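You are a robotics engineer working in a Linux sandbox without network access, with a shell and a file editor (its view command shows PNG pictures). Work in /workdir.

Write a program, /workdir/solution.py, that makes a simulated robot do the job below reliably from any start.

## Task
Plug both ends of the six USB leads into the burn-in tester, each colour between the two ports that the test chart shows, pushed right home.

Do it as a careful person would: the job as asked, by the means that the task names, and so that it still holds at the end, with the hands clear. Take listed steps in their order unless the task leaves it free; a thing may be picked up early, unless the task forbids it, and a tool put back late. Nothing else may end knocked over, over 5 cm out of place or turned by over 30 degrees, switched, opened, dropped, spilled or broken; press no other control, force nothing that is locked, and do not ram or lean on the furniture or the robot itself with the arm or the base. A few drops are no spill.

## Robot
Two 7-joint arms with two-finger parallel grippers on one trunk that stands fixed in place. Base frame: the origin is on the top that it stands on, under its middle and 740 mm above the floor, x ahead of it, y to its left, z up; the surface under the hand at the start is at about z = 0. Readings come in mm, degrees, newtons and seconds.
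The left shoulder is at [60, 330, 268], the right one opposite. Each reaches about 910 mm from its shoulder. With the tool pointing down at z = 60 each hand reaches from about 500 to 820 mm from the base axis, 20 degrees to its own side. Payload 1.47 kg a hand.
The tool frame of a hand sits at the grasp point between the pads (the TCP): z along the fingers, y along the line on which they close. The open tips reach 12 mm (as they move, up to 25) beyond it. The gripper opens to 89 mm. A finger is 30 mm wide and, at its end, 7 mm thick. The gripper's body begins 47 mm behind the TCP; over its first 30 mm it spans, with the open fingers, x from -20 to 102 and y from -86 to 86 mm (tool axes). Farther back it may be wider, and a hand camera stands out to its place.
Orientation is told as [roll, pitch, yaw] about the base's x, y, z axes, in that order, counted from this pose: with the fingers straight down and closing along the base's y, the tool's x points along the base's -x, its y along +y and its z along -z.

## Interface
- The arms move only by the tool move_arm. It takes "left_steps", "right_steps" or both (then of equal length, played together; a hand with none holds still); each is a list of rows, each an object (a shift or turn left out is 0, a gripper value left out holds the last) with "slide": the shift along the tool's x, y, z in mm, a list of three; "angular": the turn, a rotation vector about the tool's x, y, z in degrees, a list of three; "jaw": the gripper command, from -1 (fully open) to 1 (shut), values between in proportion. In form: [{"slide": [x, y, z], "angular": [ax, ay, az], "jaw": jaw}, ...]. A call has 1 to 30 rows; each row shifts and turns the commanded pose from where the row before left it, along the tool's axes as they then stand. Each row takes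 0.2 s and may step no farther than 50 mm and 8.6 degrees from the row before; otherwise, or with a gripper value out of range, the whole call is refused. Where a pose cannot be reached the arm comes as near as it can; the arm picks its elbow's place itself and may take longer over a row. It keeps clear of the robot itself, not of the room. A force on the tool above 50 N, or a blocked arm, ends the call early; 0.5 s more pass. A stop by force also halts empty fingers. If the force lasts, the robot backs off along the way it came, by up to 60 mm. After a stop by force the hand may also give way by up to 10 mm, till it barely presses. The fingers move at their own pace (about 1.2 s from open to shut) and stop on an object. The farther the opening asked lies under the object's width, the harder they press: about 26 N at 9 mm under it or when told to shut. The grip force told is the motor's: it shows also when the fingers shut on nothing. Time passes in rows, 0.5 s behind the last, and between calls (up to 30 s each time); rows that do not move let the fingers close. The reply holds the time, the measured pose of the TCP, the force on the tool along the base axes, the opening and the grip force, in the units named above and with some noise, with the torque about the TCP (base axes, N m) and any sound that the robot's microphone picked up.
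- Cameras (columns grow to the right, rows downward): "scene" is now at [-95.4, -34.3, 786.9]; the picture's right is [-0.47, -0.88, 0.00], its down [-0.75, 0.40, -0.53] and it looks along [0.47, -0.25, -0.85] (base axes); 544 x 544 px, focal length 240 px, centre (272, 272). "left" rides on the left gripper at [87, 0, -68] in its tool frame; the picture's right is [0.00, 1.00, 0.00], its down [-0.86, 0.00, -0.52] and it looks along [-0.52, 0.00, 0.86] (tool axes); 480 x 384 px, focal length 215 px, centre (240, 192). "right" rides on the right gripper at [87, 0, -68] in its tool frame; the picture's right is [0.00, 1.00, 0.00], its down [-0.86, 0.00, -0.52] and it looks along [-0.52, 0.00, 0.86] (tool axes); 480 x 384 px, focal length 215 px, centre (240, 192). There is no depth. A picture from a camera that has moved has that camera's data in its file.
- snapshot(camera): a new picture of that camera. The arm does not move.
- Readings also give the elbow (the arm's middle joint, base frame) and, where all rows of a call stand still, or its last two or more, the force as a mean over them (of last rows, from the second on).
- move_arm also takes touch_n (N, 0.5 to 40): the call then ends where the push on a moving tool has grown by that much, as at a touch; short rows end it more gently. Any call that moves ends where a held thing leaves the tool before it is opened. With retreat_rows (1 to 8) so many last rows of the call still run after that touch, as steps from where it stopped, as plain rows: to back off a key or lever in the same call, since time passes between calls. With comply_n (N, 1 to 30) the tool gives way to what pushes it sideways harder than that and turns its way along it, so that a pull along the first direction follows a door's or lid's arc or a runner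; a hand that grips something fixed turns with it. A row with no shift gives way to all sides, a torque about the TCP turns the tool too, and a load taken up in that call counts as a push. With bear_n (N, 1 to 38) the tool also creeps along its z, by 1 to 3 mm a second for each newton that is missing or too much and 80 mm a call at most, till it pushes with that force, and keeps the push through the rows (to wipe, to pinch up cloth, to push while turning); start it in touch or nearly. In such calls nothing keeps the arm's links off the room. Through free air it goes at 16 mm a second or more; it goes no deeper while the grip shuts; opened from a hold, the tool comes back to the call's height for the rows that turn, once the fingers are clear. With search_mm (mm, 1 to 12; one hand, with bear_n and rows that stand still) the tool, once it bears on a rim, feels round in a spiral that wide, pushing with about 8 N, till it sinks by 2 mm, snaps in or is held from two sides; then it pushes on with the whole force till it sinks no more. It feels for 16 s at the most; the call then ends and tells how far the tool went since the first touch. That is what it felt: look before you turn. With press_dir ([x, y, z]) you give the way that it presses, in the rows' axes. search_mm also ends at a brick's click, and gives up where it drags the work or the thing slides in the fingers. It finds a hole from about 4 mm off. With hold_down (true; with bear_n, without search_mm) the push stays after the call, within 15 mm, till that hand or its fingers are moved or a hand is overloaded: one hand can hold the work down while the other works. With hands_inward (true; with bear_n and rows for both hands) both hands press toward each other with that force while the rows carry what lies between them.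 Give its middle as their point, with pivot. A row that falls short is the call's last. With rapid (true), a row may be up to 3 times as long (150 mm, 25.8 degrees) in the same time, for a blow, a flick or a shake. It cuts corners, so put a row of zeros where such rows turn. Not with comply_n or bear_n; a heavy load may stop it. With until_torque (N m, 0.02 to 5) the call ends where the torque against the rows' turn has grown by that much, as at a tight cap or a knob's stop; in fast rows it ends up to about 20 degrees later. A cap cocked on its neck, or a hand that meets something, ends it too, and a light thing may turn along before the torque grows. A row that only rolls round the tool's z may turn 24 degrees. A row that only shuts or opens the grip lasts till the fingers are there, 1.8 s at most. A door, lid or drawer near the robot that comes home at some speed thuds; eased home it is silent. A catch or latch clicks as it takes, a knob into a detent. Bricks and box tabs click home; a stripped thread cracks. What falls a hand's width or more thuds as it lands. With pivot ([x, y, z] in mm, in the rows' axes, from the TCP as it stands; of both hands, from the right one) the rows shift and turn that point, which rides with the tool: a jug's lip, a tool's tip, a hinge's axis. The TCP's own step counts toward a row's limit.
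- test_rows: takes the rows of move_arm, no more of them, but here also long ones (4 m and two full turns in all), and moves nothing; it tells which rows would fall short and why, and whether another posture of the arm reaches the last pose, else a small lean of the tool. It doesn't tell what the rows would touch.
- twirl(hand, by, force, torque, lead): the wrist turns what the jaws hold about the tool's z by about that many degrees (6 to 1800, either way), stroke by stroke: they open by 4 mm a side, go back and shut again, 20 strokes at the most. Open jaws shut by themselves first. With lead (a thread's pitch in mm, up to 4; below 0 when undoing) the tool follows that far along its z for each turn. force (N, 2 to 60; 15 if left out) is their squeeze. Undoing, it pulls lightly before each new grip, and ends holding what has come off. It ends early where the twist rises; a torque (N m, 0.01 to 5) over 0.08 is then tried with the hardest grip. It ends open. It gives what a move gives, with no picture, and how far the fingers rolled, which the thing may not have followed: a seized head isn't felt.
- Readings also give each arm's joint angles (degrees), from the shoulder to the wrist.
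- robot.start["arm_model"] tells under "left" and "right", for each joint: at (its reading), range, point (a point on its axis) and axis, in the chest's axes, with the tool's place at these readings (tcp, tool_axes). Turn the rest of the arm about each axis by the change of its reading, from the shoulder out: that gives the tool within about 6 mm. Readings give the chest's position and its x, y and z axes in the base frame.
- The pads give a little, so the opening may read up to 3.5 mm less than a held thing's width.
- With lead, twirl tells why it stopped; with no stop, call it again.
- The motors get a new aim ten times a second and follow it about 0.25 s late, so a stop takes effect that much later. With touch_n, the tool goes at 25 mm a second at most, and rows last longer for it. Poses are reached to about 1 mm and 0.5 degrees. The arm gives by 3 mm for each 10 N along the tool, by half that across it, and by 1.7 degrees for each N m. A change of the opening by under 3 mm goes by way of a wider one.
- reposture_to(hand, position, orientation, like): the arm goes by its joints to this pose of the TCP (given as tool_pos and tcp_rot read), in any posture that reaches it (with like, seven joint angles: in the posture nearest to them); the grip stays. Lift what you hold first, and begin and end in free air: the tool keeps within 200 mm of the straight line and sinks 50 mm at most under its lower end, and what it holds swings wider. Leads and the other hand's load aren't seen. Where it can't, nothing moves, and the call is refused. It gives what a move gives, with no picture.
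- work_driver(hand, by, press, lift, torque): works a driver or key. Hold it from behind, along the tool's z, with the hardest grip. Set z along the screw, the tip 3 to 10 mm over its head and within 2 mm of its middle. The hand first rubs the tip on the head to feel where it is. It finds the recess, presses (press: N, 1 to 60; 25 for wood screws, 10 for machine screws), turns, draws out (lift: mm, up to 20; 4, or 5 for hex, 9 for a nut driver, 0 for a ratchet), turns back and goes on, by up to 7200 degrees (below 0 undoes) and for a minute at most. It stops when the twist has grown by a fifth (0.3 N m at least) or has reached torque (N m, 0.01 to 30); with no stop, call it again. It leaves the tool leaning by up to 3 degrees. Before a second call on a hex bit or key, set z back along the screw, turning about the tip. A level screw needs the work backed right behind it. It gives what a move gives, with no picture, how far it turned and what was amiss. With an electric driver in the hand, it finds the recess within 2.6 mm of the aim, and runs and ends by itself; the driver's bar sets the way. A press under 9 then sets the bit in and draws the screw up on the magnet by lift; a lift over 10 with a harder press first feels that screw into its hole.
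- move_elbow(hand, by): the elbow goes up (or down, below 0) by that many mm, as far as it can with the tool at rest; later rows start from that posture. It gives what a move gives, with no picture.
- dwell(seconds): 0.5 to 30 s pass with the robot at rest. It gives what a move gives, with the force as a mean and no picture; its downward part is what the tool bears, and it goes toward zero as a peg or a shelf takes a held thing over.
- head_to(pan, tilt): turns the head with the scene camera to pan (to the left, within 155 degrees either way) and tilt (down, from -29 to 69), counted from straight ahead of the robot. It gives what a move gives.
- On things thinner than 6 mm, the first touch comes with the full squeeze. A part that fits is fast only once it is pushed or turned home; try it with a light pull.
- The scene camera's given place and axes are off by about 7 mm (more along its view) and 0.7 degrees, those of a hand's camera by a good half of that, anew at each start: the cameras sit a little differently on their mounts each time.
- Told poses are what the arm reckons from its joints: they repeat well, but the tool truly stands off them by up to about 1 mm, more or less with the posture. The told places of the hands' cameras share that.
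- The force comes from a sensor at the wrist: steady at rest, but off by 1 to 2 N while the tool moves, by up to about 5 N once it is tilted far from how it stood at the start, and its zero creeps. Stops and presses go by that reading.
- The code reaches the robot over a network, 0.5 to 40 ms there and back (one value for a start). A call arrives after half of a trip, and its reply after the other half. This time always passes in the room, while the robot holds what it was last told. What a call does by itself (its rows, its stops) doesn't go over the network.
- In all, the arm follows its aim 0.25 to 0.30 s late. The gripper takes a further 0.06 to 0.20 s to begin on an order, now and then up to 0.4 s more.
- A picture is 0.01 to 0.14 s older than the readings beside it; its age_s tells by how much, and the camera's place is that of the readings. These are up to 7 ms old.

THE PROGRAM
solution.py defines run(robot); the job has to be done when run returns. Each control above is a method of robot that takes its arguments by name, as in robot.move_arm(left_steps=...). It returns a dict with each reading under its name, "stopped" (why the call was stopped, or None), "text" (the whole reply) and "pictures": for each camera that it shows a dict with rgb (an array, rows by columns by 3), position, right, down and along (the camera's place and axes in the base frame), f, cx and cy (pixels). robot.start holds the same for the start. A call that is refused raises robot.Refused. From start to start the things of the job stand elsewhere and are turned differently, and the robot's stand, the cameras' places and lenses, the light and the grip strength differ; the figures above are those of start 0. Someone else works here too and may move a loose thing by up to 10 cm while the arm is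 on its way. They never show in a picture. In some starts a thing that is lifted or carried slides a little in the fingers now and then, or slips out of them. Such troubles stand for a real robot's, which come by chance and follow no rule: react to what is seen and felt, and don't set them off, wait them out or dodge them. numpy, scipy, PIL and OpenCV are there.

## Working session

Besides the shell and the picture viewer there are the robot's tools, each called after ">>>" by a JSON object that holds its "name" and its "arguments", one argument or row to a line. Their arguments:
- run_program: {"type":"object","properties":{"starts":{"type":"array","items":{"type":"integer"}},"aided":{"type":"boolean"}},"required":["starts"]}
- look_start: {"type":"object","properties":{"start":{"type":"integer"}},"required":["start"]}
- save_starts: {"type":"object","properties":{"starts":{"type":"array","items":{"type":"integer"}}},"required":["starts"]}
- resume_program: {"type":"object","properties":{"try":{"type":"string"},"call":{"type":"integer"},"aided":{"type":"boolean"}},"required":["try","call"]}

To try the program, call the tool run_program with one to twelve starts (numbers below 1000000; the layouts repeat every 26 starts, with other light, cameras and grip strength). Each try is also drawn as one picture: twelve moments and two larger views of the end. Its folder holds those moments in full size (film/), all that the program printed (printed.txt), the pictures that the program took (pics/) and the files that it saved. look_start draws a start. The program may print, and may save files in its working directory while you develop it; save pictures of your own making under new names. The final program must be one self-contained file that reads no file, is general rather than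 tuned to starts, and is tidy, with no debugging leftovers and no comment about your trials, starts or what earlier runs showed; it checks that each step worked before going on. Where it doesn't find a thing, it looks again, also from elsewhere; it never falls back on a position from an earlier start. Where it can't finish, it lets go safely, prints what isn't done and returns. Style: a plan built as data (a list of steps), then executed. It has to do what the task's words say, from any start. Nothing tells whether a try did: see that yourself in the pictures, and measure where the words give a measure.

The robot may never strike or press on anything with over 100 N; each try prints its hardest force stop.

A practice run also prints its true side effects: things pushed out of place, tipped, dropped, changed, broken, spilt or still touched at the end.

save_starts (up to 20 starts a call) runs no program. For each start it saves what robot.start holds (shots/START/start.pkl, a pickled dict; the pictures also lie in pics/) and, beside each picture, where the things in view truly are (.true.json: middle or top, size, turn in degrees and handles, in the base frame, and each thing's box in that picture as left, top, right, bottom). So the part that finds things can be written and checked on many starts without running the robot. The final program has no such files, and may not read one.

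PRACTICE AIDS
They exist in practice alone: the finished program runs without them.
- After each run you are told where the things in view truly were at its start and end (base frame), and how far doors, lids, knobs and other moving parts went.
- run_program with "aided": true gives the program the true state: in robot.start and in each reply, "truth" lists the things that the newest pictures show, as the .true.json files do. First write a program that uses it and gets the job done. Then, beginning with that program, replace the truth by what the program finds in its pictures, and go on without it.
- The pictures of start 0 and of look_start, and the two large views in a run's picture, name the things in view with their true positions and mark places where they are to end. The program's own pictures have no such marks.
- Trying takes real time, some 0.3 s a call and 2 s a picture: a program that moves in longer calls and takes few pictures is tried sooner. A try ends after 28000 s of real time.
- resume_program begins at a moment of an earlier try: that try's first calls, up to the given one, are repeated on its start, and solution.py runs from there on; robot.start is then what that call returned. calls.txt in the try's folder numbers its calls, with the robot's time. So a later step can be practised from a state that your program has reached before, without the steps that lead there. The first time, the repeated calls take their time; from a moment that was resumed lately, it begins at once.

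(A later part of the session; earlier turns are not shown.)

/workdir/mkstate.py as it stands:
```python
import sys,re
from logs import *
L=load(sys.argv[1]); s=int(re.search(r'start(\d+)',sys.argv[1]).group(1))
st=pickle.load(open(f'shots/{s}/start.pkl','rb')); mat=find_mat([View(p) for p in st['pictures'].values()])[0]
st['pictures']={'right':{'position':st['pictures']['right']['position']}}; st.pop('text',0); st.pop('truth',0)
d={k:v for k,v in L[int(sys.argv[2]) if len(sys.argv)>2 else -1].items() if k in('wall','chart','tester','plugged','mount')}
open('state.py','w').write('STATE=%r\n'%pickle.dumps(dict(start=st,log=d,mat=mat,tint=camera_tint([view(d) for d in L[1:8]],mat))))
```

```bash
cd /workdir && cat src/p1_base.py src/p2_kin.py
```

```text
"""Plugs the six USB leads into the burn-in tester as the test chart shows.

The right arm does the work. Lengths are in mm, in the base frame unless said otherwise.
"""
from dataclasses import dataclass, field, replace
from itertools import product

import cv2
import numpy as np
from scipy import ndimage, sparse
from scipy.optimize import least_squares, linear_sum_assignment
from scipy.sparse.csgraph import dijkstra
from scipy.spatial.distance import cdist
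from scipy.spatial.transform import Rotation

cv2.setNumThreads(1)

X, Y, Z = np.eye(3)
COLOURS = ("red", "yellow", "green", "blue", "white", "black")


@dataclass(frozen=True)
class Kind:
    """One of a lead's two plugs, and the row of ports that takes it."""
    name: str
    body: tuple    # length, width, thickness of the moulding
    shell: tuple   # the same of the metal end
    row: float     # the row's place across the tester
    labels: str


WIDE = Kind("wide", (23.0, 16.0, 8.4), (12.0, 12.0, 4.5), 24.0, "123456")
SLIM = Kind("slim", (22.0, 12.3, 7.0), (7.0, 8.3, 2.6), -24.0, "ABCDEF")
CABLE_LENGTH = 240.0
CABLE_RADIUS = 2.0
TESTER_SIZE = np.array([240.0, 120.0, 50.0])
PORT_COLUMNS = np.arange(6) * 38.0 - 95.0
CHART_SIZE = (420.0, 305.0)
CHART_LEAN = 30.0
MAT_SIZE = np.array([340.0, 570.0])
FINGER_REACH = 25.7        # of the nearly shut fingers, beyond the TCP
FINGER_HALF_WIDTH = 15.0
CAMERA_PLACE = np.array([86.3, 0.0, -66.4])    # in the tool frame
CAMERA_AXES = np.array([[0.0, -0.857, -0.515], [1.0, 0.0, 0.0], [0.0, -0.515, 0.857]])


class Trouble(Exception):
    """A step did not work out; the text says why."""


class NoWay(Trouble):
    """The arm has no room for a move, and has not begun it."""


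# ---------------------------------------------------------------- geometry

def unit(v):
    v = np.asarray(v, float)
    return v / np.maximum(np.linalg.norm(v, axis=-1, keepdims=True), 1e-9)


def norm(v):
    return np.linalg.norm(v, axis=-1)


def turn(axis, degrees):
    return Rotation.from_rotvec(np.asarray(axis) * np.radians(degrees)).as_matrix()


def rotvec(matrix):
    return Rotation.from_matrix(matrix).as_rotvec()


def heading(v):
    return float(np.degrees(np.arctan2(v[1], v[0])))


def toward(degrees):
    return np.array([np.cos(np.radians(degrees)), np.sin(np.radians(degrees)), 0.0])


def wrap(degrees):
    return (degrees + 180.0) % 360.0 - 180.0


def box_distance(points, low, high):
    """Signed distance from points to an axis-aligned box."""
    d = np.maximum(np.asarray(low) - points, points - np.asarray(high))
    return norm(np.maximum(d, 0)) + np.minimum(d.max(-1), 0)


class Pose:
    """A frame: its origin p and its axes, the columns of R."""

    def __init__(self, p=(0, 0, 0), R=np.eye(3)):
        self.p, self.R = np.array(p, float), np.array(R, float)

    def __matmul__(self, other):
        return Pose(self.out(other.p), self.R @ other.R)

    def out(self, points):
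        return np.asarray(points, float) @ self.R.T + self.p

    def into(self, points):
        return (np.asarray(points, float) - self.p) @ self.R

    def inverse(self):
        return Pose(-self.p @ self.R, self.R.T)

    def shifted(self, by):
        return Pose(self.p + by, self.R)

    def nudged(self, six):
        """Shifted (mm) and turned (degrees) along its own axes."""
        return self @ Pose(six[:3], Rotation.from_rotvec(np.radians(six[3:])).as_matrix())

    def gap(self, other):
        """Distance (mm) and angle (degrees) to another pose."""
        return float(norm(other.p - self.p)), float(np.degrees(norm(rotvec(self.R.T @ other.R))))

    def part_way(self, other, part):
        return Pose(self.p + part * (other.p - self.p), self.R @ Rotation.from_rotvec(part * rotvec(self.R.T @ other.R)).as_matrix())

    def steps_to(self, other, mm, degrees):
        """Evenly spaced poses on the straight way to another pose, ending with it."""
        far, angle = self.gap(other)
        count = max(1, int(np.ceil(max(far / mm, angle / degrees))))
        return [self.part_way(other, k / count) for k in range(1, count)] + [other]


def subdivide(start, waypoints, mm, degrees):
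    poses = [start]
    for pose in waypoints:
        poses += poses[-1].steps_to(pose, mm, degrees)
    return poses[1:]


def hand_axes(facing, lean=0.0):
    """Tool axes with the camera's side, and the tips by `lean` degrees, toward the heading `facing`."""
    return turn(Z, facing) @ turn(Y, -lean) @ np.diag([1.0, -1.0, -1.0])


def sight(target, distance, facing, slant, aside=0.0):
    """A tool pose whose camera sees a target clear of the fingers, slanting from the vertical toward `facing`."""
    axes = hand_axes(facing, slant + 15)
    return Pose(target - distance * hand_axes(facing, slant)[:, 2] + axes @ (aside * Y - CAMERA_PLACE), axes)


class View:
    """A picture with the pose of its camera (x right, y down, z along the sight)."""

    def __init__(self, picture, shift=np.zeros(3), mount=np.zeros(6)):
        self.rgb = np.asarray(picture["rgb"], np.float32)
        self.f, self.centre = picture["f"], np.array([picture["cx"], picture["cy"]]) - 0.5
        axes = np.column_stack([picture["right"], picture["down"], picture["along"]])
        self.told = Pose(picture["position"] + shift, Rotation.from_matrix(axes).as_matrix())
        self.pose = self.told.nudged(mount)
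        self.free = np.ones(self.rgb.shape[:2], np.float32)    # 0 where the hand hides the scene

    def project(self, points):
        local = self.pose.into(points)
        return self.centre + self.f * local[..., :2] / np.maximum(local[..., 2:], 1.0)

    def ray(self, pixels):
        flat = (np.asarray(pixels, float) - self.centre) / self.f
        return unit(np.concatenate([flat, np.ones_like(flat[..., :1])], -1) @ self.pose.R.T)

    def at_height(self, pixels, z):
        ray = self.ray(pixels)
        return self.pose.p + ray * (z - self.pose.p[2]) / np.minimum(ray[..., 2:], -1e-3)

    def sample(self, points, image=None):
        """The picture's (or a like-sized image's) values at a 2-D array of points."""
        pixels = np.clip(self.project(points), -99, 9999).astype(np.float32)
        return cv2.remap(self.rgb if image is None else image, pixels, None, cv2.INTER_LINEAR)

    def shows(self, points):
        return self.sample(points, self.free) > 0.99


def grid(xs, ys, z=0.0):
    """Points laid out as an image: columns along xs, rows along ys."""
    x, y = np.meshgrid(xs, ys)
    return np.dstack([x, y, np.full_like(x, z, dtype=float)])


# ---------------------------------------------------------------- the arm's shape and the room

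# Balls that cover the arm: link, the joint they are measured from, offset with all joints at zero, radius.
ARM_BALLS = (
    (1, 1, (0, -10, 0), 52), (1, 1, (0, 35, 0), 52), (2, 1, (0, 85, 0), 52), (2, 1, (0, 85, 70), 48),
    (2, 1, (0, 55, 140), 52), (2, 1, (0, 0, 180), 52), (3, 1, (15, 0, 240), 50), (3, 3, (0, 15, 0), 50),
    (3, 3, (0, -35, 0), 50), (4, 3, (0, -88, 0), 48), (4, 3, (-35, -88, 60), 45), (4, 3, (-70, -70, 120), 52),
    (4, 3, (-77, -10, 140), 52), (5, 3, (-77, 0, 200), 46), (5, 5, (0, -35, -75), 50), (5, 5, (0, -55, 0), 42),
    (6, 5, (0, 0, 0), 44), (6, 5, (-76, 0, -20), 44), (6, 5, (-76, 0, 40), 42), (6, 5, (-76, 0, 90), 42))
SHOULDER_BALLS, WRIST_BALLS = slice(0, 7), slice(14, None)
FINGER_BALLS = 12


def hand_balls(opening):
    """Rows of centre (tool frame), radius and wanted margin of balls that cover the hand; the fingers come last."""
    half = opening / 2
    balls = [(0, 0, -112, 40, 4), (60, 0, -100, 12, 4)]
    for s in (-1, 1):
        balls += [(0, s * 20, -68, 23, 4), (0, s * (38 + 0.7 * half), -57, 19, 4), (0, s * (36 + 0.7 * half), -82, 20, 4),
                  (87, s * 8, -62, 17, 5), (87, s * 8, -76, 17, 5), (6, s * (half + 13), -32, 13, 2), (-6, s * (half + 13), -32, 13, 2)]
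    for s in (-1, 1):
        for t in (-1, 1):
            balls += [(t * 12, s * (half + 3.5), 22.5, 4, 1), (t * 9, s * (half + 7), 4, 8, 1), (t * 9, s * (half + 7), -13, 8, 1)]
    return np.array(balls, float)


# Space left to the workplace on the left, from the mat's middle: near and far x, least y, height.
NEIGHBOURS = ((-48, 162, 311, 30), (-36, 160, 318, 58), (40, 160, 318, 88), (-140, 400, 328, 30), (-140, 400, 400, 85))


@dataclass
class Room:
    """What the arm has to keep clear of, as far as it has been seen."""
    mat: np.ndarray          # middle of the work mat
    floor: float = 0.0       # nothing goes lower
    chart: Pose = None       # x along its foot, y up its face
    tester: Pose = None      # middle of its top, x along the rows, y toward the numbers
    plugged: list = field(default_factory=list)    # places of the filled ports on the tester
    other_arm: tuple = None  # centres and radii of its balls, while it is near
    shy: bool = False        # in passing, the hand also keeps clear of the leads

    @property
    def wall_y(self):
        return self.mat[1] - 347

    def distance(self, points):
        """From points to the nearest thing that stands on the bench or beside it."""
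        x, y, _ = np.moveaxis(points, -1, 0)
        found = [y - self.wall_y, min(self.mat[1] + 500, 270) - y]
        found += [box_distance(points - self.mat, (near, right, -50), (far, 900, top)) for near, far, right, top in NEIGHBOURS]
        if self.chart is not None:
            local = self.chart.into(points)
            found.append(box_distance(local, (-CHART_SIZE[0] / 2, -99, -130), (CHART_SIZE[0] / 2, CHART_SIZE[1] + 5, 0)))
            found.append(box_distance(local, (-900, -99, -130), (self.chart.p[1] - self.mat[1] - 357, CHART_SIZE[1] + 5, 15)))
            found.append(self.chart.p[0] + 215 - x)
        if self.tester is not None:
            local = self.tester.into(points)
            found.append(box_distance(local, TESTER_SIZE * (-0.5, -0.5, -2), TESTER_SIZE * (0.5, 0.5, 0)))
            found += [box_distance(local, (u - 8, v - 4, -9), (u + 8, v + 4, 27)) for u, v in self.plugged]
            if self.shy and self.plugged:
                columns = [u for u, _ in self.plugged]
                found.append(box_distance(local, (min(columns) - 25, -50, -9), (max(columns) + 25, 50, 135)))
        return np.minimum.reduce(found)

    def takes_hand(self, pose, opening):
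        """Whether the hand by itself has room at a pose."""
        balls = hand_balls(opening)
        return (self.distance(pose.out(balls[:, :3])) >= balls[:, 3] + balls[:, 4]).all()


class Kinematics:
    """An arm's model. Postures are rows of seven angles in radians."""

    def __init__(self, start, side):
        model, chest = start["arm_model"][side], np.array(start["chest position"])
        self.limits = np.radians(model["range"]).T
        self._set(np.array(model["point"]) + chest, unit(model["axis"]), np.array(model["tcp"]) + chest,
                  Rotation.from_matrix(np.array(model["tool_axes"]).T).as_matrix())
        p, R, points, axes, _ = self.forward(-np.radians([model["at"]]))
        self._set(points[0], axes[0], p[0], R[0])
        self.base, self.mirror = self.points[0] * (1, 1, 0), np.array([1, 1 if side == "right" else -1, 1])
        self.random = np.random.default_rng(0)

    def _set(self, points, axes, tcp, tool_axes):
        self.points, self.axes, self.tcp, self.tool_axes = points, axes, tcp, tool_axes
        self.skews = [np.cross(np.eye(3), a) for a in axes]

    def forward(self, q):
        """The tool's place and axes, the joints' points and axes, and each link's motion."""
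        R, t = np.tile(np.eye(3), (len(q), 1, 1)), np.zeros((len(q), 3))
        sin, versin = np.sin(q)[..., None, None], 1 - np.cos(q)[..., None, None]
        points, axes, links = [], [], []
        for i, K in enumerate(self.skews):
            points.append(R @ self.points[i] + t)
            axes.append(R @ self.axes[i])
            R = R @ (np.eye(3) + sin[:, i] * K + versin[:, i] * (K @ K))
            t = points[-1] - R @ self.points[i]
            links.append((R, t))
        return R @ self.tcp + t, R @ self.tool_axes, np.stack(points, 1), np.stack(axes, 1), links

    def pose(self, q):
        p, R = self.forward(q[None])[:2]
        return Pose(p[0], R[0])

    def solve(self, q, pose, rounds):
        """Moves postures to a pose by the least joint motion, as the arm does; also gives how far each stays off."""
        for k in range(rounds + 1):
            p, R, points, axes, _ = self.forward(q)
            error = np.hstack([(pose.p - p) / 300, rotvec(pose.R @ R.transpose(0, 2, 1))])
            if k == rounds:
                return q, norm(error) * 300
            Jt = np.concatenate([np.cross(axes, p[:, None] - points) / 300, axes], 2)
            step = (Jt @ np.linalg.solve(Jt.transpose(0, 2, 1) @ Jt + 2e-4 * np.eye(6), error[..., None]))[..., 0]
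            q = np.clip(q + step / np.maximum(1, norm(step) / 0.7)[:, None], *self.limits)

    def solve_from(self, shapes, pose):
        """Like `solve`, from rough postures whose first and last joints are yet to be turned toward the pose."""
        q = shapes.copy()
        start, goal = (self.forward(q)[0] - self.base).T, (pose.p - self.base).T
        q[:, 0] = (np.arctan2(goal[1], goal[0]) - np.arctan2(start[1], start[0])) * self.mirror[1]
        _, R, _, axes, _ = self.forward(q)
        q[:, 6] = (rotvec(pose.R @ R.transpose(0, 2, 1)) * axes[:, 6]).sum(1)
        return self.solve(q, pose, 14)

    def postures(self, pose, near, count):
        """Different postures that reach a pose, elbow up."""
        seeds = self.random.uniform(np.radians([-100, -60, -100, 60, -170, -70, -170]),
                                    np.radians([100, 60, 100, 170, 170, 120, 170]), (count, 7))
        seeds[0] = near
        seeds[1:8] = near + self.random.normal(0, 0.4, (7, 7))
        q, miss = self.solve(np.clip(seeds, *self.limits), pose, 22)
        q = q[(miss < 0.5) & (np.abs(q[:, :3]) < np.radians([115, 85, 115])).all(1) & (self.slack(q) > 4)]
        return q[np.unique(np.round(q / 0.12), axis=0, return_index=True)[1]]

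    def reaches(self, poses, room, opening, count=16):
        """For each of many poses, a quick estimate of the most room that a posture has there."""
        best = np.full(len(poses), -99.0)
        index = np.repeat([i for i, pose in enumerate(poses) if room.takes_hand(pose, opening)], count).astype(int)
        if len(index):
            targets = Pose([poses[i].p for i in index], [poses[i].R for i in index])
            q = np.radians([(0, 10, bend, 140, roll, 30 if abs(roll) < 90 else -30, 0) for bend in (-45, -10, 10, 45) for roll in (-140, -30, 30, 140)])
            q, miss = self.solve_from(np.tile(q, (len(index) // count, 1)), targets)
            np.maximum.at(best, index, np.where(miss < 0.5, np.minimum(self.clearance(q, room, opening), self.slack(q) - 6), -99))
        return best

    def balls(self, q, opening):
        """The centres, for each posture, and the radii of the balls that cover arm and hand."""
        p, R, _, _, links = self.forward(q)
        hand = hand_balls(opening)
        arm = [links[link - 1][0] @ (self.points[joint] + self.mirror * offset) + links[link - 1][1] for link, joint, offset, _ in ARM_BALLS]
        centres = np.concatenate([np.stack(arm, 1), hand[:, :3] @ R.transpose(0, 2, 1) + p[:, None]], 1)
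        return centres, np.r_[[ball[3] for ball in ARM_BALLS], hand[:, 3]]

    def clearance(self, q, room, opening):
        """How much room each posture has left beyond the wanted margins (below 0: too little)."""
        centres, radii = self.balls(q, opening)
        padded = radii + np.r_[[0] * 4, [14] * (len(ARM_BALLS) - 7), [6] * 3, hand_balls(opening)[:, 4]]
        outer, outer_radii = centres[:, WRIST_BALLS], radii[WRIST_BALLS]
        column = np.dstack([outer[..., :2] - self.base[:2], np.maximum(outer[..., 2] - self.points[0][2], 0)])
        among = norm(outer[:, :, None] - centres[:, None, SHOULDER_BALLS]) - radii[SHOULDER_BALLS]
        above = centres[..., 2] - room.floor - padded
        found = [room.distance(centres) - padded,
                 above - 25 if room.shy else above[:, :-FINGER_BALLS],
                 norm(column) - outer_radii - 64,
                 among.min(2) - outer_radii - 32,
                 box_distance(centres, (-110, -25, 0), (-25, 25, 900)) - padded - 10,
                 box_distance(centres, (-60, -45, 0), (45, 45, 130)) - padded - 5]
        if room.other_arm is not None:
            between = cdist(centres.reshape(-1, 3), room.other_arm[0]).reshape(*centres.shape[:2], -1) - room.other_arm[1] - padded[:, None]
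            between[:, -FINGER_BALLS:, -FINGER_BALLS:] += 20
            found.append(between.min(2) - (8 if room.shy else 0))
        return np.minimum.reduce([d.min(1) for d in found])

    def swivel(self, q):
        """How far the elbow stands out to the side."""
        points = self.forward(q)[2] - self.base
        return np.abs((points[:, 3] * unit(np.cross(points[:, 5], Z))).sum(1))

    def slack(self, q):
        """Degrees to the nearest joint limit."""
        return np.degrees(np.minimum(q - self.limits[0], self.limits[1] - q).min(-1))

    def follow(self, q, start, legs, opening):
        """Plays a way from each of some postures. Gives the last postures and a grade: below 0 it fails.

        A leg of the way is a list of poses and the room as it will be by then.
        """
        q, grade = q.copy(), np.full(len(q), 30.0)
        for waypoints, room in legs:
            alive = np.flatnonzero(grade >= 0)
            if not len(alive):
                break
            trail, marks = [q[alive]], [grade[alive]]
            for start in subdivide(start, waypoints, 30, 8):
                reached, miss = self.solve(trail[-1], start, 2)
                marks += [30 - 15 * miss, 38 - np.degrees(np.abs(reached - trail[-1]).max(1)), self.slack(reached) - 4]
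                trail.append(reached)
            clear = self.clearance(np.concatenate(trail[1:]), room, opening).reshape(-1, len(alive)).min(0)
            q[alive], grade[alive] = trail[-1], np.minimum.reduce([*marks, np.minimum(3 * clear, 8 + clear)])
        return q, grade

    def route(self, start, goal, room, opening):
        """Postures that lead from one posture to another through free air, the tool staying high; or None."""
        ends = np.array([start, goal])
        least, lowest = min(25.0, self.clearance(ends, room, opening).min() - 1), self.forward(ends)[0][:, 2].min() - 40

        def free(a, b):
            line = np.linspace(a, b, 2 + int(np.abs(b - a).max() / 0.06))
            p, R = self.forward(line)[:2]
            return lowest < p[:, 2].min() and p[:, 2].max() < 545 and R[:, 2, 2].max() < -0.2 and self.clearance(line, room, opening).min() >= least

        if free(start, goal):
            return [goal]
        trees = [[[start]], [[goal]]]
        for k in range(500):
            grown, other = trees[k % 2], trees[1 - k % 2]
            aim = start + self.random.random() * (goal - start) + self.random.normal(0, 0.25 + k / 400, 7)
            aim = np.clip(aim, self.limits[0] + 0.1, self.limits[1] - 0.1)
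            branch = min(grown, key=lambda path: norm(path[-1] - aim))
            aim = branch[-1] + (aim - branch[-1]) * min(1, self.random.uniform(0.3, 2) / norm(aim - branch[-1]))
            if not free(branch[-1], aim):
                continue
            grown.append(branch + [aim])
            facing = min(other, key=lambda path: norm(path[-1] - aim))
            if free(aim, facing[-1]):
                path = grown[-1] + facing[::-1]
                path, short = path[::-1] if k % 2 else path, []
                while len(path) > 1:
                    path = path[next(i for i in range(len(path) - 1, 0, -1) if i == 1 or free(path[0], path[i])):]
                    short.append(path[0])
                return short
        return None
```

```bash
cd /workdir && cat src/p3_arm.py src/p8_skills.py
```

```text
# ---------------------------------------------------------------- moving the arm

TOOL_AT_ZERO = np.diag([-1.0, 1.0, -1.0])
FREE_HEIGHT = 280.0    # of the TCP, clear of all that is on the bench


def read_pose(reply, side):
    return Pose(reply[side + "_tool_pos"], Rotation.from_euler("xyz", reply[side + "_tcp_rot"], degrees=True).as_matrix() @ TOOL_AT_ZERO)


def pose_arguments(pose):
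    return {"position": pose.p.tolist(), "orientation": Rotation.from_matrix(pose.R @ TOOL_AT_ZERO).as_euler("xyz", degrees=True).tolist()}


def rows_along(start, poses):
    return [{"slide": a.into(b.p).tolist(), "angular": np.degrees(rotvec(a.R.T @ b.R)).tolist()}
            for a, b in zip([start] + poses, poses)]


def raised(pose, height):
    return pose.shifted(max(0.0, height - pose.p[2]) * Z)


def jaw_row(opening):
    return {"jaw": float(np.clip(1 - opening / 44.5, -1, 1))}


class Arm:
    """The right arm with its gripper and camera."""

    def __init__(self, robot, room):
        self.robot, self.room, self.reply = robot, room, robot.start
        self.model = Kinematics(robot.start, "right")
        self.aim = self.pose    # the commanded pose
        self.camera_shift = self.pose.out(CAMERA_PLACE) - robot.start["pictures"]["right"]["position"]
        self.mount = np.zeros(6)    # how the camera sits off its told pose
        self.heard = []

    @property
    def pose(self):
        return read_pose(self.reply, "right")

    @property
    def posture(self):
        return np.radians(self.reply["right_joint angles"])

    @property
    def opening(self):
        return self.reply["right_width"]

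    @property
    def force(self):
        return np.array(self.reply.get("right_mean force", self.reply["right_wrist_force"]))

    def note(self, reply):
        self.reply = reply
        if reply.get("heard"):
            self.heard.append(str(reply["heard"]))
        return reply["stopped"]

    def move(self, *waypoints, mm=35.0, degrees=8.0, touch=None, settle=0):
        """Goes straight through the waypoints at so many mm and degrees a row. Tells whether a touch ended it."""
        poses = subdivide(self.aim, waypoints, mm, degrees) + [waypoints[-1]] * settle
        options = {} if touch is None else {"touch_n": touch}
        for i in range(0, len(poses), 30):
            part = poses[i:i + 30]
            stopped = self.note(self.robot.move_arm(right_steps=rows_along(self.aim, part), **options))
            if stopped and "as much as was asked" in stopped:
                here = self.pose
                self.aim = min([self.aim] + subdivide(self.aim, part, 0.25, 0.25), key=lambda pose: np.hypot(*pose.gap(here)))
                return True
            self.aim = part[-1]
            far, angle = self.aim.gap(self.pose)
            if stopped or far > 6 + 0.4 * norm(self.force) or angle > 5:
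                self.aim = self.pose
                raise Trouble(f"the arm fell short of its way ({stopped or 'out of reach'})")
        return False

    def shift(self, by, **options):
        return self.move(self.aim.shifted(by), **options)

    def press(self, direction, newtons, rows=6, **options):
        """Bears in a direction with a force; the commanded pose is then unknown until `relax`."""
        return self.note(self.robot.move_arm(right_steps=[{}] * rows, bear_n=newtons,
                                              press_dir=(direction @ self.pose.R).tolist(), **options))

    def relax(self, unloaded):
        """Gives way till the force is about what it was in free air."""
        for _ in range(5):
            push = self.force - unloaded
            if norm(push) < 3.5:
                break
            self.note(self.robot.move_arm(right_steps=[{"slide": (push * (0.12, 0.12, 0.27) @ self.pose.R).tolist()}, {}]))
        self.aim = self.pose

    def grip(self, opening):
        self.note(self.robot.move_arm(right_steps=[jaw_row(opening)]))
        return self.opening

    def rest(self, seconds=0.5):
        self.note(self.robot.dwell(seconds=seconds))

    def grade(self, *legs):
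        return self.model.follow(self.posture[None], self.aim, legs, self.opening)[1][0]

    def ways_out(self, pose, height):
        """Ways from a pose up into the open, well away from the robot and the wall."""
        base, high = self.model.base, raised(pose, height)
        out = np.maximum(pose.p, (150, self.room.wall_y + 200, 0)) * (1, 1, 0) - base
        for reach in ((310, 480), (380, 400)):
            end = Pose(base + unit(out) * np.clip(norm(out), *reach) + high.p[2] * Z, pose.R)
            yield from ([high, end], [pose.part_way(high, 0.5), end], [end])

    def take_posture(self, goal):
        """Goes to a posture by the joints, round the things of the room."""
        route = []
        for _ in range(30):
            route = route or self.model.route(self.posture, goal, replace(self.room, shy=True), self.opening)
            if route is None:
                break
            part = 1 / (1 + int(np.abs(route[0] - self.posture)[:6].max() / 0.8))
            q = self.posture + part * (route[0] - self.posture)
            pose = self.model.pose(q)
            try:
                stopped = self.note(self.robot.reposture_to(hand="right", **pose_arguments(pose), like=np.degrees(q).tolist()))
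            except self.robot.Refused:
                break
            self.aim = self.pose if stopped else pose
            if stopped:
                raise Trouble(f"the arm was stopped ({stopped})")
            route = route[1:] if part == 1 else route
            if not route:
                return
            if np.abs(q - self.posture).max() > 0.3:
                route = []
        raise NoWay("no free way for the arm")

    def plan_entry(self, pose, legs, height):
        """The grade, the posture in the open and the way from there that suit a pose and the legs after it best."""
        model, shy, best = self.model, replace(self.room, shy=True), (-np.inf, -1.0, None, None)
        if not all(room.takes_hand(p, self.opening) for poses, room in [([pose], shy), *legs] for p in poses):
            return best[1:]
        q = model.postures(pose, self.posture, 400)
        grade = model.follow(q, pose, [([pose], shy), *legs], self.opening)[1]
        q, grade = q[grade >= 0], grade[grade >= 0]
        for way in self.ways_out(pose, height) if len(q) else ():
            outside, onward = model.follow(q, pose, [(way, shy)], self.opening)
            whole = np.minimum.reduce([grade, onward, model.clearance(outside, shy, self.opening)])
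            merit = np.minimum(whole, 16) - 100 * (whole < 0) - 0.8 * norm(outside - self.posture) - model.swivel(q) / 40
            i = np.argmax(merit)
            if merit[i] > best[0]:
                best = merit[i], whole[i], outside[i], way[::-1] + [pose]
            if best[1] >= min(10, grade.max() - 1):
                break
        return best[1:]

    def go(self, pose, *legs, height=FREE_HEIGHT, least=0):
        """Goes to a pose in free air, in a posture from which it can go on along the legs with at least some grade."""
        shy, plan = replace(self.room, shy=True), None
        ways = [[pose], [raised(self.aim, height), raised(pose, height), pose]]
        if not shy.takes_hand(pose, self.opening):
            raise NoWay("no room for the hand")
        for attempt in range(4):
            grades = [self.grade((way, shy), *legs) for way in ways]
            way = ways[np.argmax(np.minimum(grades, 10))]
            if max(grades) < 10:
                plan = plan or self.plan_entry(pose, legs, height)
            if max(grades) >= (10 if plan is None else max(least, plan[0] - 4) if attempt == 0 else 0):
                return self.move(*way, mm=48, settle=2)
            if plan[0] < least:
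                break
            self.move(*max(self.ways_out(self.aim, height), key=lambda out: min(self.grade((out, self.room)), 10)), mm=48)
            self.take_posture(plan[1])
            ways = [[pose], plan[2]]
        raise NoWay("the arm cannot get there")

    def look(self):
        view = View(self.robot.snapshot(camera="right")["pictures"]["right"], self.camera_shift, self.mount)
        half = self.opening / 2
        for s in (-1, 1):
            for near, far, low, high, x in ((-1.5, 9, 5, 28, 17), (-1.5, 16, -25, 12, 17), (-1.5, 22, -45, -17, 21), (10, 75, -55, -26, 18)):
                corners = [(a, s * (half + b), c) for a in (-x, x) for b in (near, far) for c in (low, high)]
                cv2.fillConvexPoly(view.free, cv2.convexHull(view.project(self.pose.out(corners)).astype(np.int32)), 0)
        view.free[335:] = 0
        return view


class LeftHand:
    """The left hand, which holds a lead by the front of its slim plug. Its poses are told as those of that plug."""

    GRIP = Pose((FINGER_HALF_WIDTH - 4.5, 9 - FINGER_REACH, 0), np.column_stack([X, -Z, Y]))    # in the plug's frame
    HEIGHT = 440.0
    PARKED = 15.0    # the arm's heading when it is out of the way

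    def __init__(self, arm):
        self.arm, self.robot, self.model = arm, arm.robot, Kinematics(arm.robot.start, "left")
        self.aim = self.pose

    @property
    def pose(self):
        return read_pose(self.arm.reply, "left") @ self.GRIP.inverse()

    @property
    def opening(self):
        return self.arm.reply["left_width"]

    def station(self, place, height=HEIGHT, dip=0.0, reach=(560, 850)):
        """The pose over a place, or as near as suits the arm, with the arm pointing straight at it."""
        out = (place - self.model.base) * (1, 1, 0)
        return Pose(self.model.base + unit(out) * np.clip(norm(out), *reach) + height * Z, turn(Z, heading(out) - 90) @ turn(Y, dip))

    def drawn_in(self, bearing):
        return self.station(self.model.base + toward(bearing), 510, reach=(440, 440))

    def bearing(self, pose):
        return heading(pose.p - self.model.base)

    def posture(self, pose):
        tool = pose @ self.GRIP
        return self.model.solve_from(np.radians([[0, 10, 0, 125, 0, -50 - 100 * tool.R[2, 2], 0]]), tool)[0][0]

    def shape(self, *poses):
        """Balls that cover the arm at all of these poses."""
        centres, radii = self.model.balls(np.array([self.posture(pose) for pose in poses]), 12.0)
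        return centres.reshape(-1, 3), np.tile(radii, len(poses))

    def _note(self, reply, aim):
        stopped, self.aim = self.arm.note(reply), aim
        if stopped or aim.gap(self.pose)[0] > 10:
            self.aim = self.pose
            raise Trouble(f"the left arm fell short of its way ({stopped or 'out of reach'})")

    def rows(self, poses):
        return rows_along(self.aim @ self.GRIP, [pose @ self.GRIP for pose in poses])

    def move(self, *waypoints, mm=35.0):
        poses = subdivide(self.aim, waypoints, mm, 7) + [waypoints[-1]]
        for i in range(0, len(poses), 30):
            self._note(self.robot.move_arm(left_steps=self.rows(poses[i:i + 30])), poses[i:i + 30][-1])

    def move_with_right(self, pose, waypoints, mm=18.0):
        """Goes to a pose while the right hand goes through its waypoints."""
        arm = self.arm
        right = subdivide(arm.aim, waypoints, mm, 7)
        left = [self.aim.part_way(pose, (k + 1) / len(right)) for k in range(len(right))]
        for i in range(0, len(right), 30):
            reply = self.robot.move_arm(left_steps=self.rows(left[i:i + 30]), right_steps=rows_along(arm.aim, right[i:i + 30]))
            arm.aim = read_pose(reply, "right") if reply["stopped"] else right[i:i + 30][-1]
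            self._note(reply, left[i:i + 30][-1])

    def grip(self, opening):
        self._note(self.robot.move_arm(left_steps=[jaw_row(opening)]), self.aim)
        return self.opening

    def swing(self, pose):
        """Goes to a pose by the joints, which also sets the elbow upright."""
        self._note(self.robot.reposture_to(hand="left", **pose_arguments(pose @ self.GRIP), like=np.degrees(self.posture(pose)).tolist()), pose)

    def glide(self, *postures):
        """Goes by rows the way that the hand takes when the joints turn evenly from each posture to the next."""
        line = np.concatenate([np.linspace(a, b, 5)[1:] for a, b in zip(postures, postures[1:])])
        self.move(*(self.model.pose(q) @ self.GRIP.inverse() for q in line), mm=44)

    def get_ready(self):
        self.grip(24)
        self.move(Pose((420, 120, 440), self.aim.R), mm=44)
        self.glide(np.radians(self.arm.reply["left_joint angles"]), self.posture(self.drawn_in(self.PARKED)))
        self.swing(self.drawn_in(self.PARKED))

    def way_in(self, pose):
        """The poses by which it comes to a station, and leaves it."""
        return [self.drawn_in(self.bearing(pose) + 25), self.drawn_in(self.bearing(pose)), pose @ Pose(-40 * Y), pose]

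    def come(self, pose):
        _, drawn_in, before, _ = self.way_in(pose)
        self.swing(drawn_in)
        self.move(before, mm=44)
        self.move(pose, mm=15)

    def park(self):
        _, drawn_in, before, _ = self.way_in(self.aim)
        self.move(before, before, drawn_in, mm=44)
        self.swing(self.drawn_in(self.PARKED))
        self.arm.room.other_arm = None


# ---------------------------------------------------------------- handling plugs

LOW_CORNER = np.array([-FINGER_HALF_WIDTH, 0.0, FINGER_REACH])    # of the fingers, in the tool frame


def rear_grip(angle, free):
    """The tool in a plug's frame, holding it from behind at an angle and leaving so much of the body's front free."""
    axes = hand_axes(0, 90 - angle)
    back = free + 2 * FINGER_HALF_WIDTH * max(np.sin(np.radians(angle)), 0)
    return Pose((-back, 0, np.interp(angle, (0, 20), (-13, -7))) - axes @ LOW_CORNER, axes)


def port_pose(tester, kind, column):
    """The pose of a plug that sits home in a port, its z toward the tester's nearer side."""
    outward = np.sign(kind.row) * Y
    return tester @ Pose((PORT_COLUMNS[column], kind.row, 1.0), np.column_stack([-Z, np.cross(outward, -Z), outward]))


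def squared(held):
    """A plug's pose in the tool frame once the fingers have shut on its sides."""
    along = unit(held.R[:, 0] * (1, 0, 1))
    across = np.sign(held.R[1, 1]) * Y
    return Pose(held.p * (1, 0, 1), np.column_stack([along, across, np.cross(along, across)]))


def about(point, degrees):
    """A turn about the vertical through a point."""
    return Pose(point, turn(Z, degrees)) @ Pose(-point)
```

```bash
cd /workdir && cat exp_cycle.py exp.py harness.py
```

```text
def desc(P): return '%s head %.0f dip %.0f zhead %.0f'%(P.p,heading(P.R[:,0]),-np.degrees(np.arcsin(P.R[2,0]*.99999)),heading(P.R[:,2]))
def err(c,k,P):
    g=TRUTH.get(f'{c} {k.name} plug')
    return g and ('err',P.into(g['centre'])-(-(k.body[0]-k.shell[0])/2,0,0),'dtilt %.0f'%(g['tilt']-np.degrees(np.arccos(-P.R[2,0]*.99999))))
def pick(b,c,lead):
    arm=b.arm; near=lead.plugs[SLIM].p
    plug,m=b.locate_plug(c,SLIM,b.views_of(near,170,(12,30),3),near,30,(2,30),flatness=.1)
    arm.grip(22)
    for f in (180,0):
        g=plug@Pose((-24,0,23),hand_axes(f))
        try: arm.go(g.shifted(60*Z),([g,g.shifted(200*Z)],b.room)); break
        except NoWay: continue
    else: raise NoWay('no grasp')
    arm.move(g.shifted(22*Z),settle=2); arm.look()
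    if arm.move(g.shifted(-2.5*Z),mm=3,touch=3): arm.shift(1.5*Z)
    else: arm.move(g)
    w=arm.grip(0); held=squared(arm.pose.inverse()@plug)
    print(c,'pick',f,'w',w,'call',b.robot.n)
    if abs(w-12.3)>2: raise Trouble('bad grip')
    arm.shift(200*Z,mm=25); return held
def give(b,c,held):
    arm,left=b.arm,b.left; port=port_pose(b.room.tester,WIDE,b.columns[c,WIDE])
    for st in (left.station(p,420,dip) for dip in (30,10) for p in (port.p,b.room.tester.p)):
        g=st@held.inverse(); pre=g.shifted(40*st.R[:,2])
        try: arm.go(pre,([g,pre,pre.shifted(-90*st.R[:,0]*(1,1,0))],replace(b.room,other_arm=left.shape(*left.way_in(st)))),height=400,least=3); break
        except NoWay: continue
    else: raise Trouble('no give')
    arm.move(g,settle=1); left.come(st); arm.look(); e=err(c,SLIM,arm.pose@held)
    w=left.grip(0); f=arm.force; arm.grip(28); arm.move(pre,pre.shifted(-90*st.R[:,0]*(1,1,0))); b.room.other_arm=left.shape(st); print('  give',*e or (),w,'call',b.robot.n)
def take_hanging(b,c):
    arm,left=b.arm,b.left; port=port_pose(b.room.tester,WIDE,b.columns[c,WIDE]); st=left.station(port.p-10*port.R[:,2],435,55,(630,850)); left.move(st); b.room.other_arm=left.shape(st)
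    f=heading(-st.R[:,0]); plug=Pose(st.p+54*toward(f)-211*Z,turn(Z,f+12)@turn(Y,90))
    low=left.station(port.p-50*port.R[:,2],245,55); oa=b.room.other_arm
    cable=replace(b.room,other_arm=(np.r_[oa[0],plug.p+np.outer(np.arange(-10,150,10),Z)],np.r_[oa[1],[8]*16]))
    for a in (22,30,15):
        G=rear_grip(a,2.5); way=[port.shifted(110*Z+40*port.R[:,2])@G,port.shifted(35*Z+20*port.R[:,2])@G,port@G]
        looks=[plug@Pose((0,y,35))@G for y in (65,-65,0)]; b.room.other_arm=cable.other_arm
        try: arm.go(looks[0],(looks+[plug@G],replace(b.room,other_arm=oa)),(way+leave(port,way[-1]),replace(b.room,other_arm=left.shape(low))),height=200); break
        except NoWay: continue
    else: raise Trouble('no hang grasp')
    views=[]
    for p in looks[:2]: arm.move(p,settle=2); views.append(arm.look())
    g=TRUTH.get(c+' wide plug'); m=0
    if g:
        print('  hang',Pose(st.p,turn(Z,f)).into(g['centre']),'twist %.0f'%wrap(g['yaw']+90-f),g['tilt']); near=np.array(g['centre'])+6*Z
        ev=[b.evidence(v,c) for v in views]
        plug,m=climb(lambda p,a,r:np.mean([e.score(SHAPES[WIDE],p,a,r) for e in ev],0),WIDE,near+HANGING[-6:,:,0]*11.5,HANGING[-6:],((6,12,1.4,1.7),(4,18,.8,1.)))
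    if plug.R[:,2]@toward(f)<0: plug=plug@Pose(R=turn(X,180))
    print('  fit',round(m,2),*err(c,WIDE,plug) or (),'call',b.robot.n)
    arm.move(plug@Pose((0,0,35))@G); arm.move(plug@G,mm=10,settle=2); arm.look(); w=arm.grip(0); held=squared(arm.pose.inverse()@plug); arm.look()
    print('  took',a,w,*err(c,WIDE,arm.pose@held) or ())
    if abs(w-16)>2: raise Trouble('bad grip')
    left.move_with_right(low,way[:2]); b.room.other_arm=left.shape(low)
    return held
def leave(port,tool):
    a=tool.shifted(-25*tool.R[:,2]+10*port.R[:,2]+10*Z); return [a,a.shifted(150*Z+50*port.R[:,2]*(port.R[0,2]>0))]
def insert(b,c,kind,held):
    arm=b.arm; T=b.room.tester; port=port_pose(T,kind,b.columns[c,kind]); home=port@held.inverse(); L=kind.shell[0]
    depth=lambda:L-T.into((arm.pose@held).p)[2]
    arm.move(home.shifted((L+4)*Z),mm=12,settle=3); f=arm.force; arm.look(); e=err(c,kind,arm.pose@held); arm.heard=[]
    arm.move(home.shifted((L-6)*Z),mm=2,touch=4); d0=depth()
    if d0<2.5: arm.press(-Z,12,rows=3,search_mm=5)
    d1=depth()
    if not arm.heard: arm.press(-Z,22)
    d2=depth()
    print('  insert',kind.name,'%.1f %.1f %.1f'%(d0,d1,d2),arm.heard,'off',port.into((arm.pose@held).p)[1:],*e or (),'F',f,'call',b.robot.n); arm.relax(f)
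    arm.grip(kind.body[1]+9); arm.aim=arm.pose; arm.look()
    arm.move(*leave(port,arm.aim),mm=20,settle=2); arm.look(); arm.aim=arm.pose
    b.room.plugged.append((PORT_COLUMNS[b.columns[c,kind]],kind.row)); print('   z',TRUTH.get(f'{c} {kind.name} plug',{}).get('centre'))
def take_back(b,c,inward):
    arm,left=b.arm,b.left; T=b.room.tester; port=port_pose(T,SLIM,b.columns[c,SLIM]); arm.grip(22); st=left.aim; oa=b.room.other_arm
    wide=port_pose(T,WIDE,b.columns[c,WIDE]); b.room.other_arm=(np.r_[oa[0],wide.p+np.outer(np.arange(0,230,20),Z)],np.r_[oa[1],[25]*12])
    for a,inw in ((15,1),(5,1),(-5,1),(-15,1),(5,0),(-5,0),(-15,0)):
        G=Pose(R=turn(X,180*(a<0)))@rear_grip(abs(a),7.5)@Pose(R=turn(Z,180*(inw!=(a<0))))
        way=[port.shifted(110*Z+15*port.R[:,2])@G,port.shifted(35*Z+10*port.R[:,2])@G,port@G]
        pre=(st@G).shifted(30*st.R[:,2]+40*Z); legs=[([st@G],replace(b.room,other_arm=left.shape(*left.way_in(st)[2:]))),(way+leave(port,way[-1]),replace(b.room,other_arm=None))]
        try: arm.go(pre,*legs,height=370,least=2); break
        except NoWay: continue
    else: raise Trouble('no take back')
    arm.look(); e=err(c,SLIM,st)
    arm.move(st@G,mm=10,settle=2); arm.look(); w=arm.grip(0); f=arm.force; held=squared(arm.pose.inverse()@st)
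    print('  back',a,inw,w,*e or (),np.degrees(arm.posture).round(),'call',b.robot.n)
    left.grip(24); left.park(); arm.move(*way[:2],mm=15,degrees=6)
    return held
def run(robot):
    robot=Spy(robot); b=Bench(robot)
    for f in (b.left.get_ready,b.find_tester,b.calibrate,b.read_chart):
        TAG[0]=f.__name__; f()
    TAG[0]='over'; leads=b.survey_leads(COLOURS); print('SURVEY',robot.n)
    for c in ('green','red','white','blue','black','yellow'):
        if leads[c].plugs[SLIM].p[0]>leads[c].plugs[WIDE].p[0]: leads[c].plugs={SLIM:leads[c].plugs[WIDE]}
        try: TAG[0]=c+' pick'; held=pick(b,c,leads[c])
        except NoWay as e: print('  NOWAY',c,e); continue
        TAG[0]=c+' give'; give(b,c,held)
        TAG[0]=c+' hang'; held=take_hanging(b,c)
        TAG[0]=c+' wide'; insert(b,c,WIDE,held)
        TAG[0]=c+' back'; held=take_back(b,c,INWARD(b))
        TAG[0]=c+' slim'; insert(b,c,SLIM,held)
        TAG[0]='end'
        b.photograph([sight(b.room.tester.p+40*Z,d,f,-45)] for d in (280,340) for f in (0,50,-50,90,-90))
INWARD=lambda b:1
def rs(path,step=10):
    s=np.r_[0,np.cumsum(norm(np.diff(path,axis=0)))]; return np.column_stack([np.interp(np.arange(0,s[-1],step),s,path[:,k]) for k in range(3)])
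def axial(b,lead):
    arm=b.arm; T=b.room.tester; c=lead.colour; P=rs(lead.path); U=T.into(P); under=np.flatnonzero(box_distance(U[:,:2],(-120,-60),(120,60))<0)
    arm.grip(24); i=under[-1]+2; g=Pose((*P[i,:2],26),hand_axes(heading(P[i-1]-P[i+1])+15)).shifted(5*X)
    arm.go(g.shifted(170*Z),([g,g.shifted(90*X+10*Z)],b.room)); arm.move(g.shifted(20*Z))
    if arm.move(g.shifted(-5*Z),mm=3,touch=3): arm.shift(1*Z)
    arm.grip(0)
    for k in range(9):
        arm.shift(10*X+1*Z,mm=3); arm.look(); print(arm.force[0],TRUTH['red slim plug']['centre'],TRUTH['burn-in tester']['centre'],TRUTH['burn-in tester']['yaw'])
    arm.grip(24); arm.shift(250*Z); arm.look()
def carry(b,shift):
    arm,left=b.arm,b.left; T=b.room.tester; N=T@Pose(shift*X); arm.grip(0); left.grip(0)
    far=max(norm(t.out((-133,0,-50))-left.model.base) for t in (T,N)); tilt=np.interp(far,(740,860),(0,25))
    LP=lambda t,gap,up=0:t@Pose((-133-gap-.25*tilt,0,up),turn(Y,-tilt)@hand_axes(90))@left.GRIP.inverse()
    oa=left.shape(LP(T,14,250),LP(T,14),LP(N,14),LP(N,14,250))
    for lean in (0,-15,-30):
        RP=lambda t,gap,up=0:t@Pose((133+gap,0,up),hand_axes(90,lean))
        try: arm.go(RP(T,14,200),([RP(T,14)],replace(b.room,other_arm=left.shape(LP(T,14)))),([RP(N,14),RP(N,14,200)],replace(b.room,tester=None,other_arm=left.shape(LP(N if shift<0 else T,14))))); break
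        except NoWay: continue
    else: raise NoWay('no carry')
    arm.move(RP(T,14)); din=left.drawn_in(left.bearing(LP(T,14))); left.swing(din); q0,q1=left.posture(din),left.posture(LP(T,14,250))
    left.glide(q0,np.r_[q1[:6],q0[6]],q1); left.move(LP(T,14)); FL=lambda:np.array(arm.reply['left_wrist_force']); f0,l0=arm.force,FL()
    for gap in np.arange(3,-20,-1.5):
        left.move_with_right(LP(T,gap),[RP(T,gap)]*2,4); sq=((arm.force-f0)@T.R[:,0],(l0-FL())@T.R[:,0])
        if min(sq)>24: break
    rep=lambda n:(arm.look(),print(n,T.R.T@(arm.force-f0),T.R.T@(FL()-l0),TRUTH.pop('burn-in tester',{}).get('foot_top_z')))
    left.move_with_right(LP(T,gap,18),[RP(T,gap,18)],3); rep('up gap %.1f lean %d tilt %d'%(gap,lean,tilt))
    left.move_with_right(LP(N,gap,18),[RP(N,gap,18)],8); left.move_with_right(LP(T,gap,18),[RP(T,gap,18)],8); rep('back')
    left.move_with_right(LP(T,gap),[RP(T,gap)],3); left.move_with_right(LP(T,14),[RP(T,14)],4)
    left.move(LP(T,14,250)); left.glide(q1,np.r_[q1[:6],q0[6]],q0); left.swing(left.drawn_in(15)); arm.move(RP(T,14,250))
    v,=b.photograph([sight(T.p,330,0,sl)] for sl in (-10,-25)); N=fit_tester([v],search_tester(v,T.p,60,range(-150,-29,3))[0])[0]
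    print('tester',T.p[:2].round(),round(heading(T.R[:,0])),b.mat[:2].round(),T.into(N.p)[:2].round(),round(heading(N.R[:,0])-heading(T.R[:,0])))
def run(robot):
    robot=Spy(robot); b=Bench(robot)
    for f in (b.left.get_ready,b.find_tester,b.calibrate,b.read_chart):
        TAG[0]=f.__name__; f()
    TAG[0]='over'; leads=b.survey_leads(COLOURS); T=b.room.tester; TAG[0]='carry'
    if norm(T.p[:2]-(344,-332))<4: axial(b,leads['red'])
    else: carry(b,70)
import pickle, time, traceback
np.set_printoptions(precision=1, suppress=True, linewidth=200)
LOG=[]; TRUTH={}; TAG=['']
class Spy:
    def __init__(s, r): s.r=r; s.start=r.start; s.Refused=r.Refused; s.note(r.start); s.t=0
    def note(s, d):
        for t in d.get('truth',[]) or []: TRUTH[t['name']]=t
        s.t=d.get('time_s',getattr(s,'t',0))
    def __getattr__(s, n):
        f=getattr(s.r,n)
        def g(**k):
            d=f(**k); s.note(d); s.last=d; s.n=s.__dict__.get('n',0)+1
            if 'right_tool_pos' in d:
                with open('trace.txt','a') as o: print(s.n,round(s.t,1),TAG[0],n,{a:(len(b) if 'steps' in a else np.round(b,1).tolist()) for a,b in k.items() if a not in('hand','press_dir')},'->',d['right_tool_pos'],d['right_tcp_rot'],'q',[round(a) for a in d['right_joint angles']],'F',d.get('right_mean force',d['right_wrist_force']),'w',d['right_width'],*(('L',d['left_tool_pos'],d['left_wrist_force'],d['left_width'],[round(a) for a in d['left_joint angles']]) if 'left_steps' in k or k.get('hand')=='left' else ()),d.get('heard',''),d.get('stopped') or '',{a:b for a,b in d.items() if not a.startswith(('left','right','chest','head','text','truth','pictures','time_s','stopped','heard'))} or '',file=o)
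            if d.get('stopped') and 'as much as was asked' not in d['stopped'] and 'search_mm' not in k: print('  STOP',round(s.t),n,d['stopped'][:150],d.get('right_tool_pos'),[round(a) for a in d.get('right_joint angles',[])],d.get('right_wrist_force'))
            if n=='reposture_to' and np.abs(np.array(d[k['hand']+'_joint angles'])-k['like']).max()>25: print('  REPOSTURE off',np.round(k['like']),np.round(d[k['hand']+'_joint angles']))
            return d
        return g
_look=Arm.look
def _logged(self):
    v=_look(self); d=self.robot.last
    room=self.room; P=lambda p:None if p is None else (p.p,p.R)
    LOG.append(dict(pictures={'right':dict(d['pictures']['right'],rgb=None)},truth=d.get('truth'),cam='right',tag=TAG[0]+' %d'%self.robot.t,reply={k:x for k,x in self.reply.items() if k.startswith('right')},
        shift=self.camera_shift,mount=self.mount,free=np.packbits(v.free>0),tester=P(room.tester),chart=P(room.chart),wall=room.wall_y,mat=room.mat,plugged=list(room.plugged)))
    v.index=len(LOG)-1
    with open('log.pkls','ab') as f: pickle.dump(LOG[-1],f)
    return v
Arm.look=_logged
def tr(*keys):
    for n,t in TRUTH.items():
        if any(k in n for k in keys) and 'lead' not in n: print('   T',n,t['centre'],t.get('yaw'),t.get('tilt'),t.get('foot_top_z'))
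def resumed(robot, run, start):
    """Bench from an earlier run's log (embedded by mkstate.py)."""
    S=pickle.loads(STATE); robot=Spy(robot); now=robot.dwell(seconds=.5); robot.start=S['start']
    b=Bench.__new__(Bench); b.robot=robot; d=S['log']
    b.room=Room(S['mat'],0.,Pose(*d['chart']),Pose(*d['tester']),d['plugged']); b.mat=S['mat']
    b.arm=Arm(robot,b.room); b.arm.reply=now; b.arm.aim=b.arm.pose; b.arm.mount=d['mount']
    b.left=LeftHand(b.arm); b.tint=S['tint']
    b.columns={(c,k):k.labels.index(l) for k,ls in ((WIDE,'123456'),(SLIM,'CAEBFD')) for c,l in zip(COLOURS,ls)}
    return b
```

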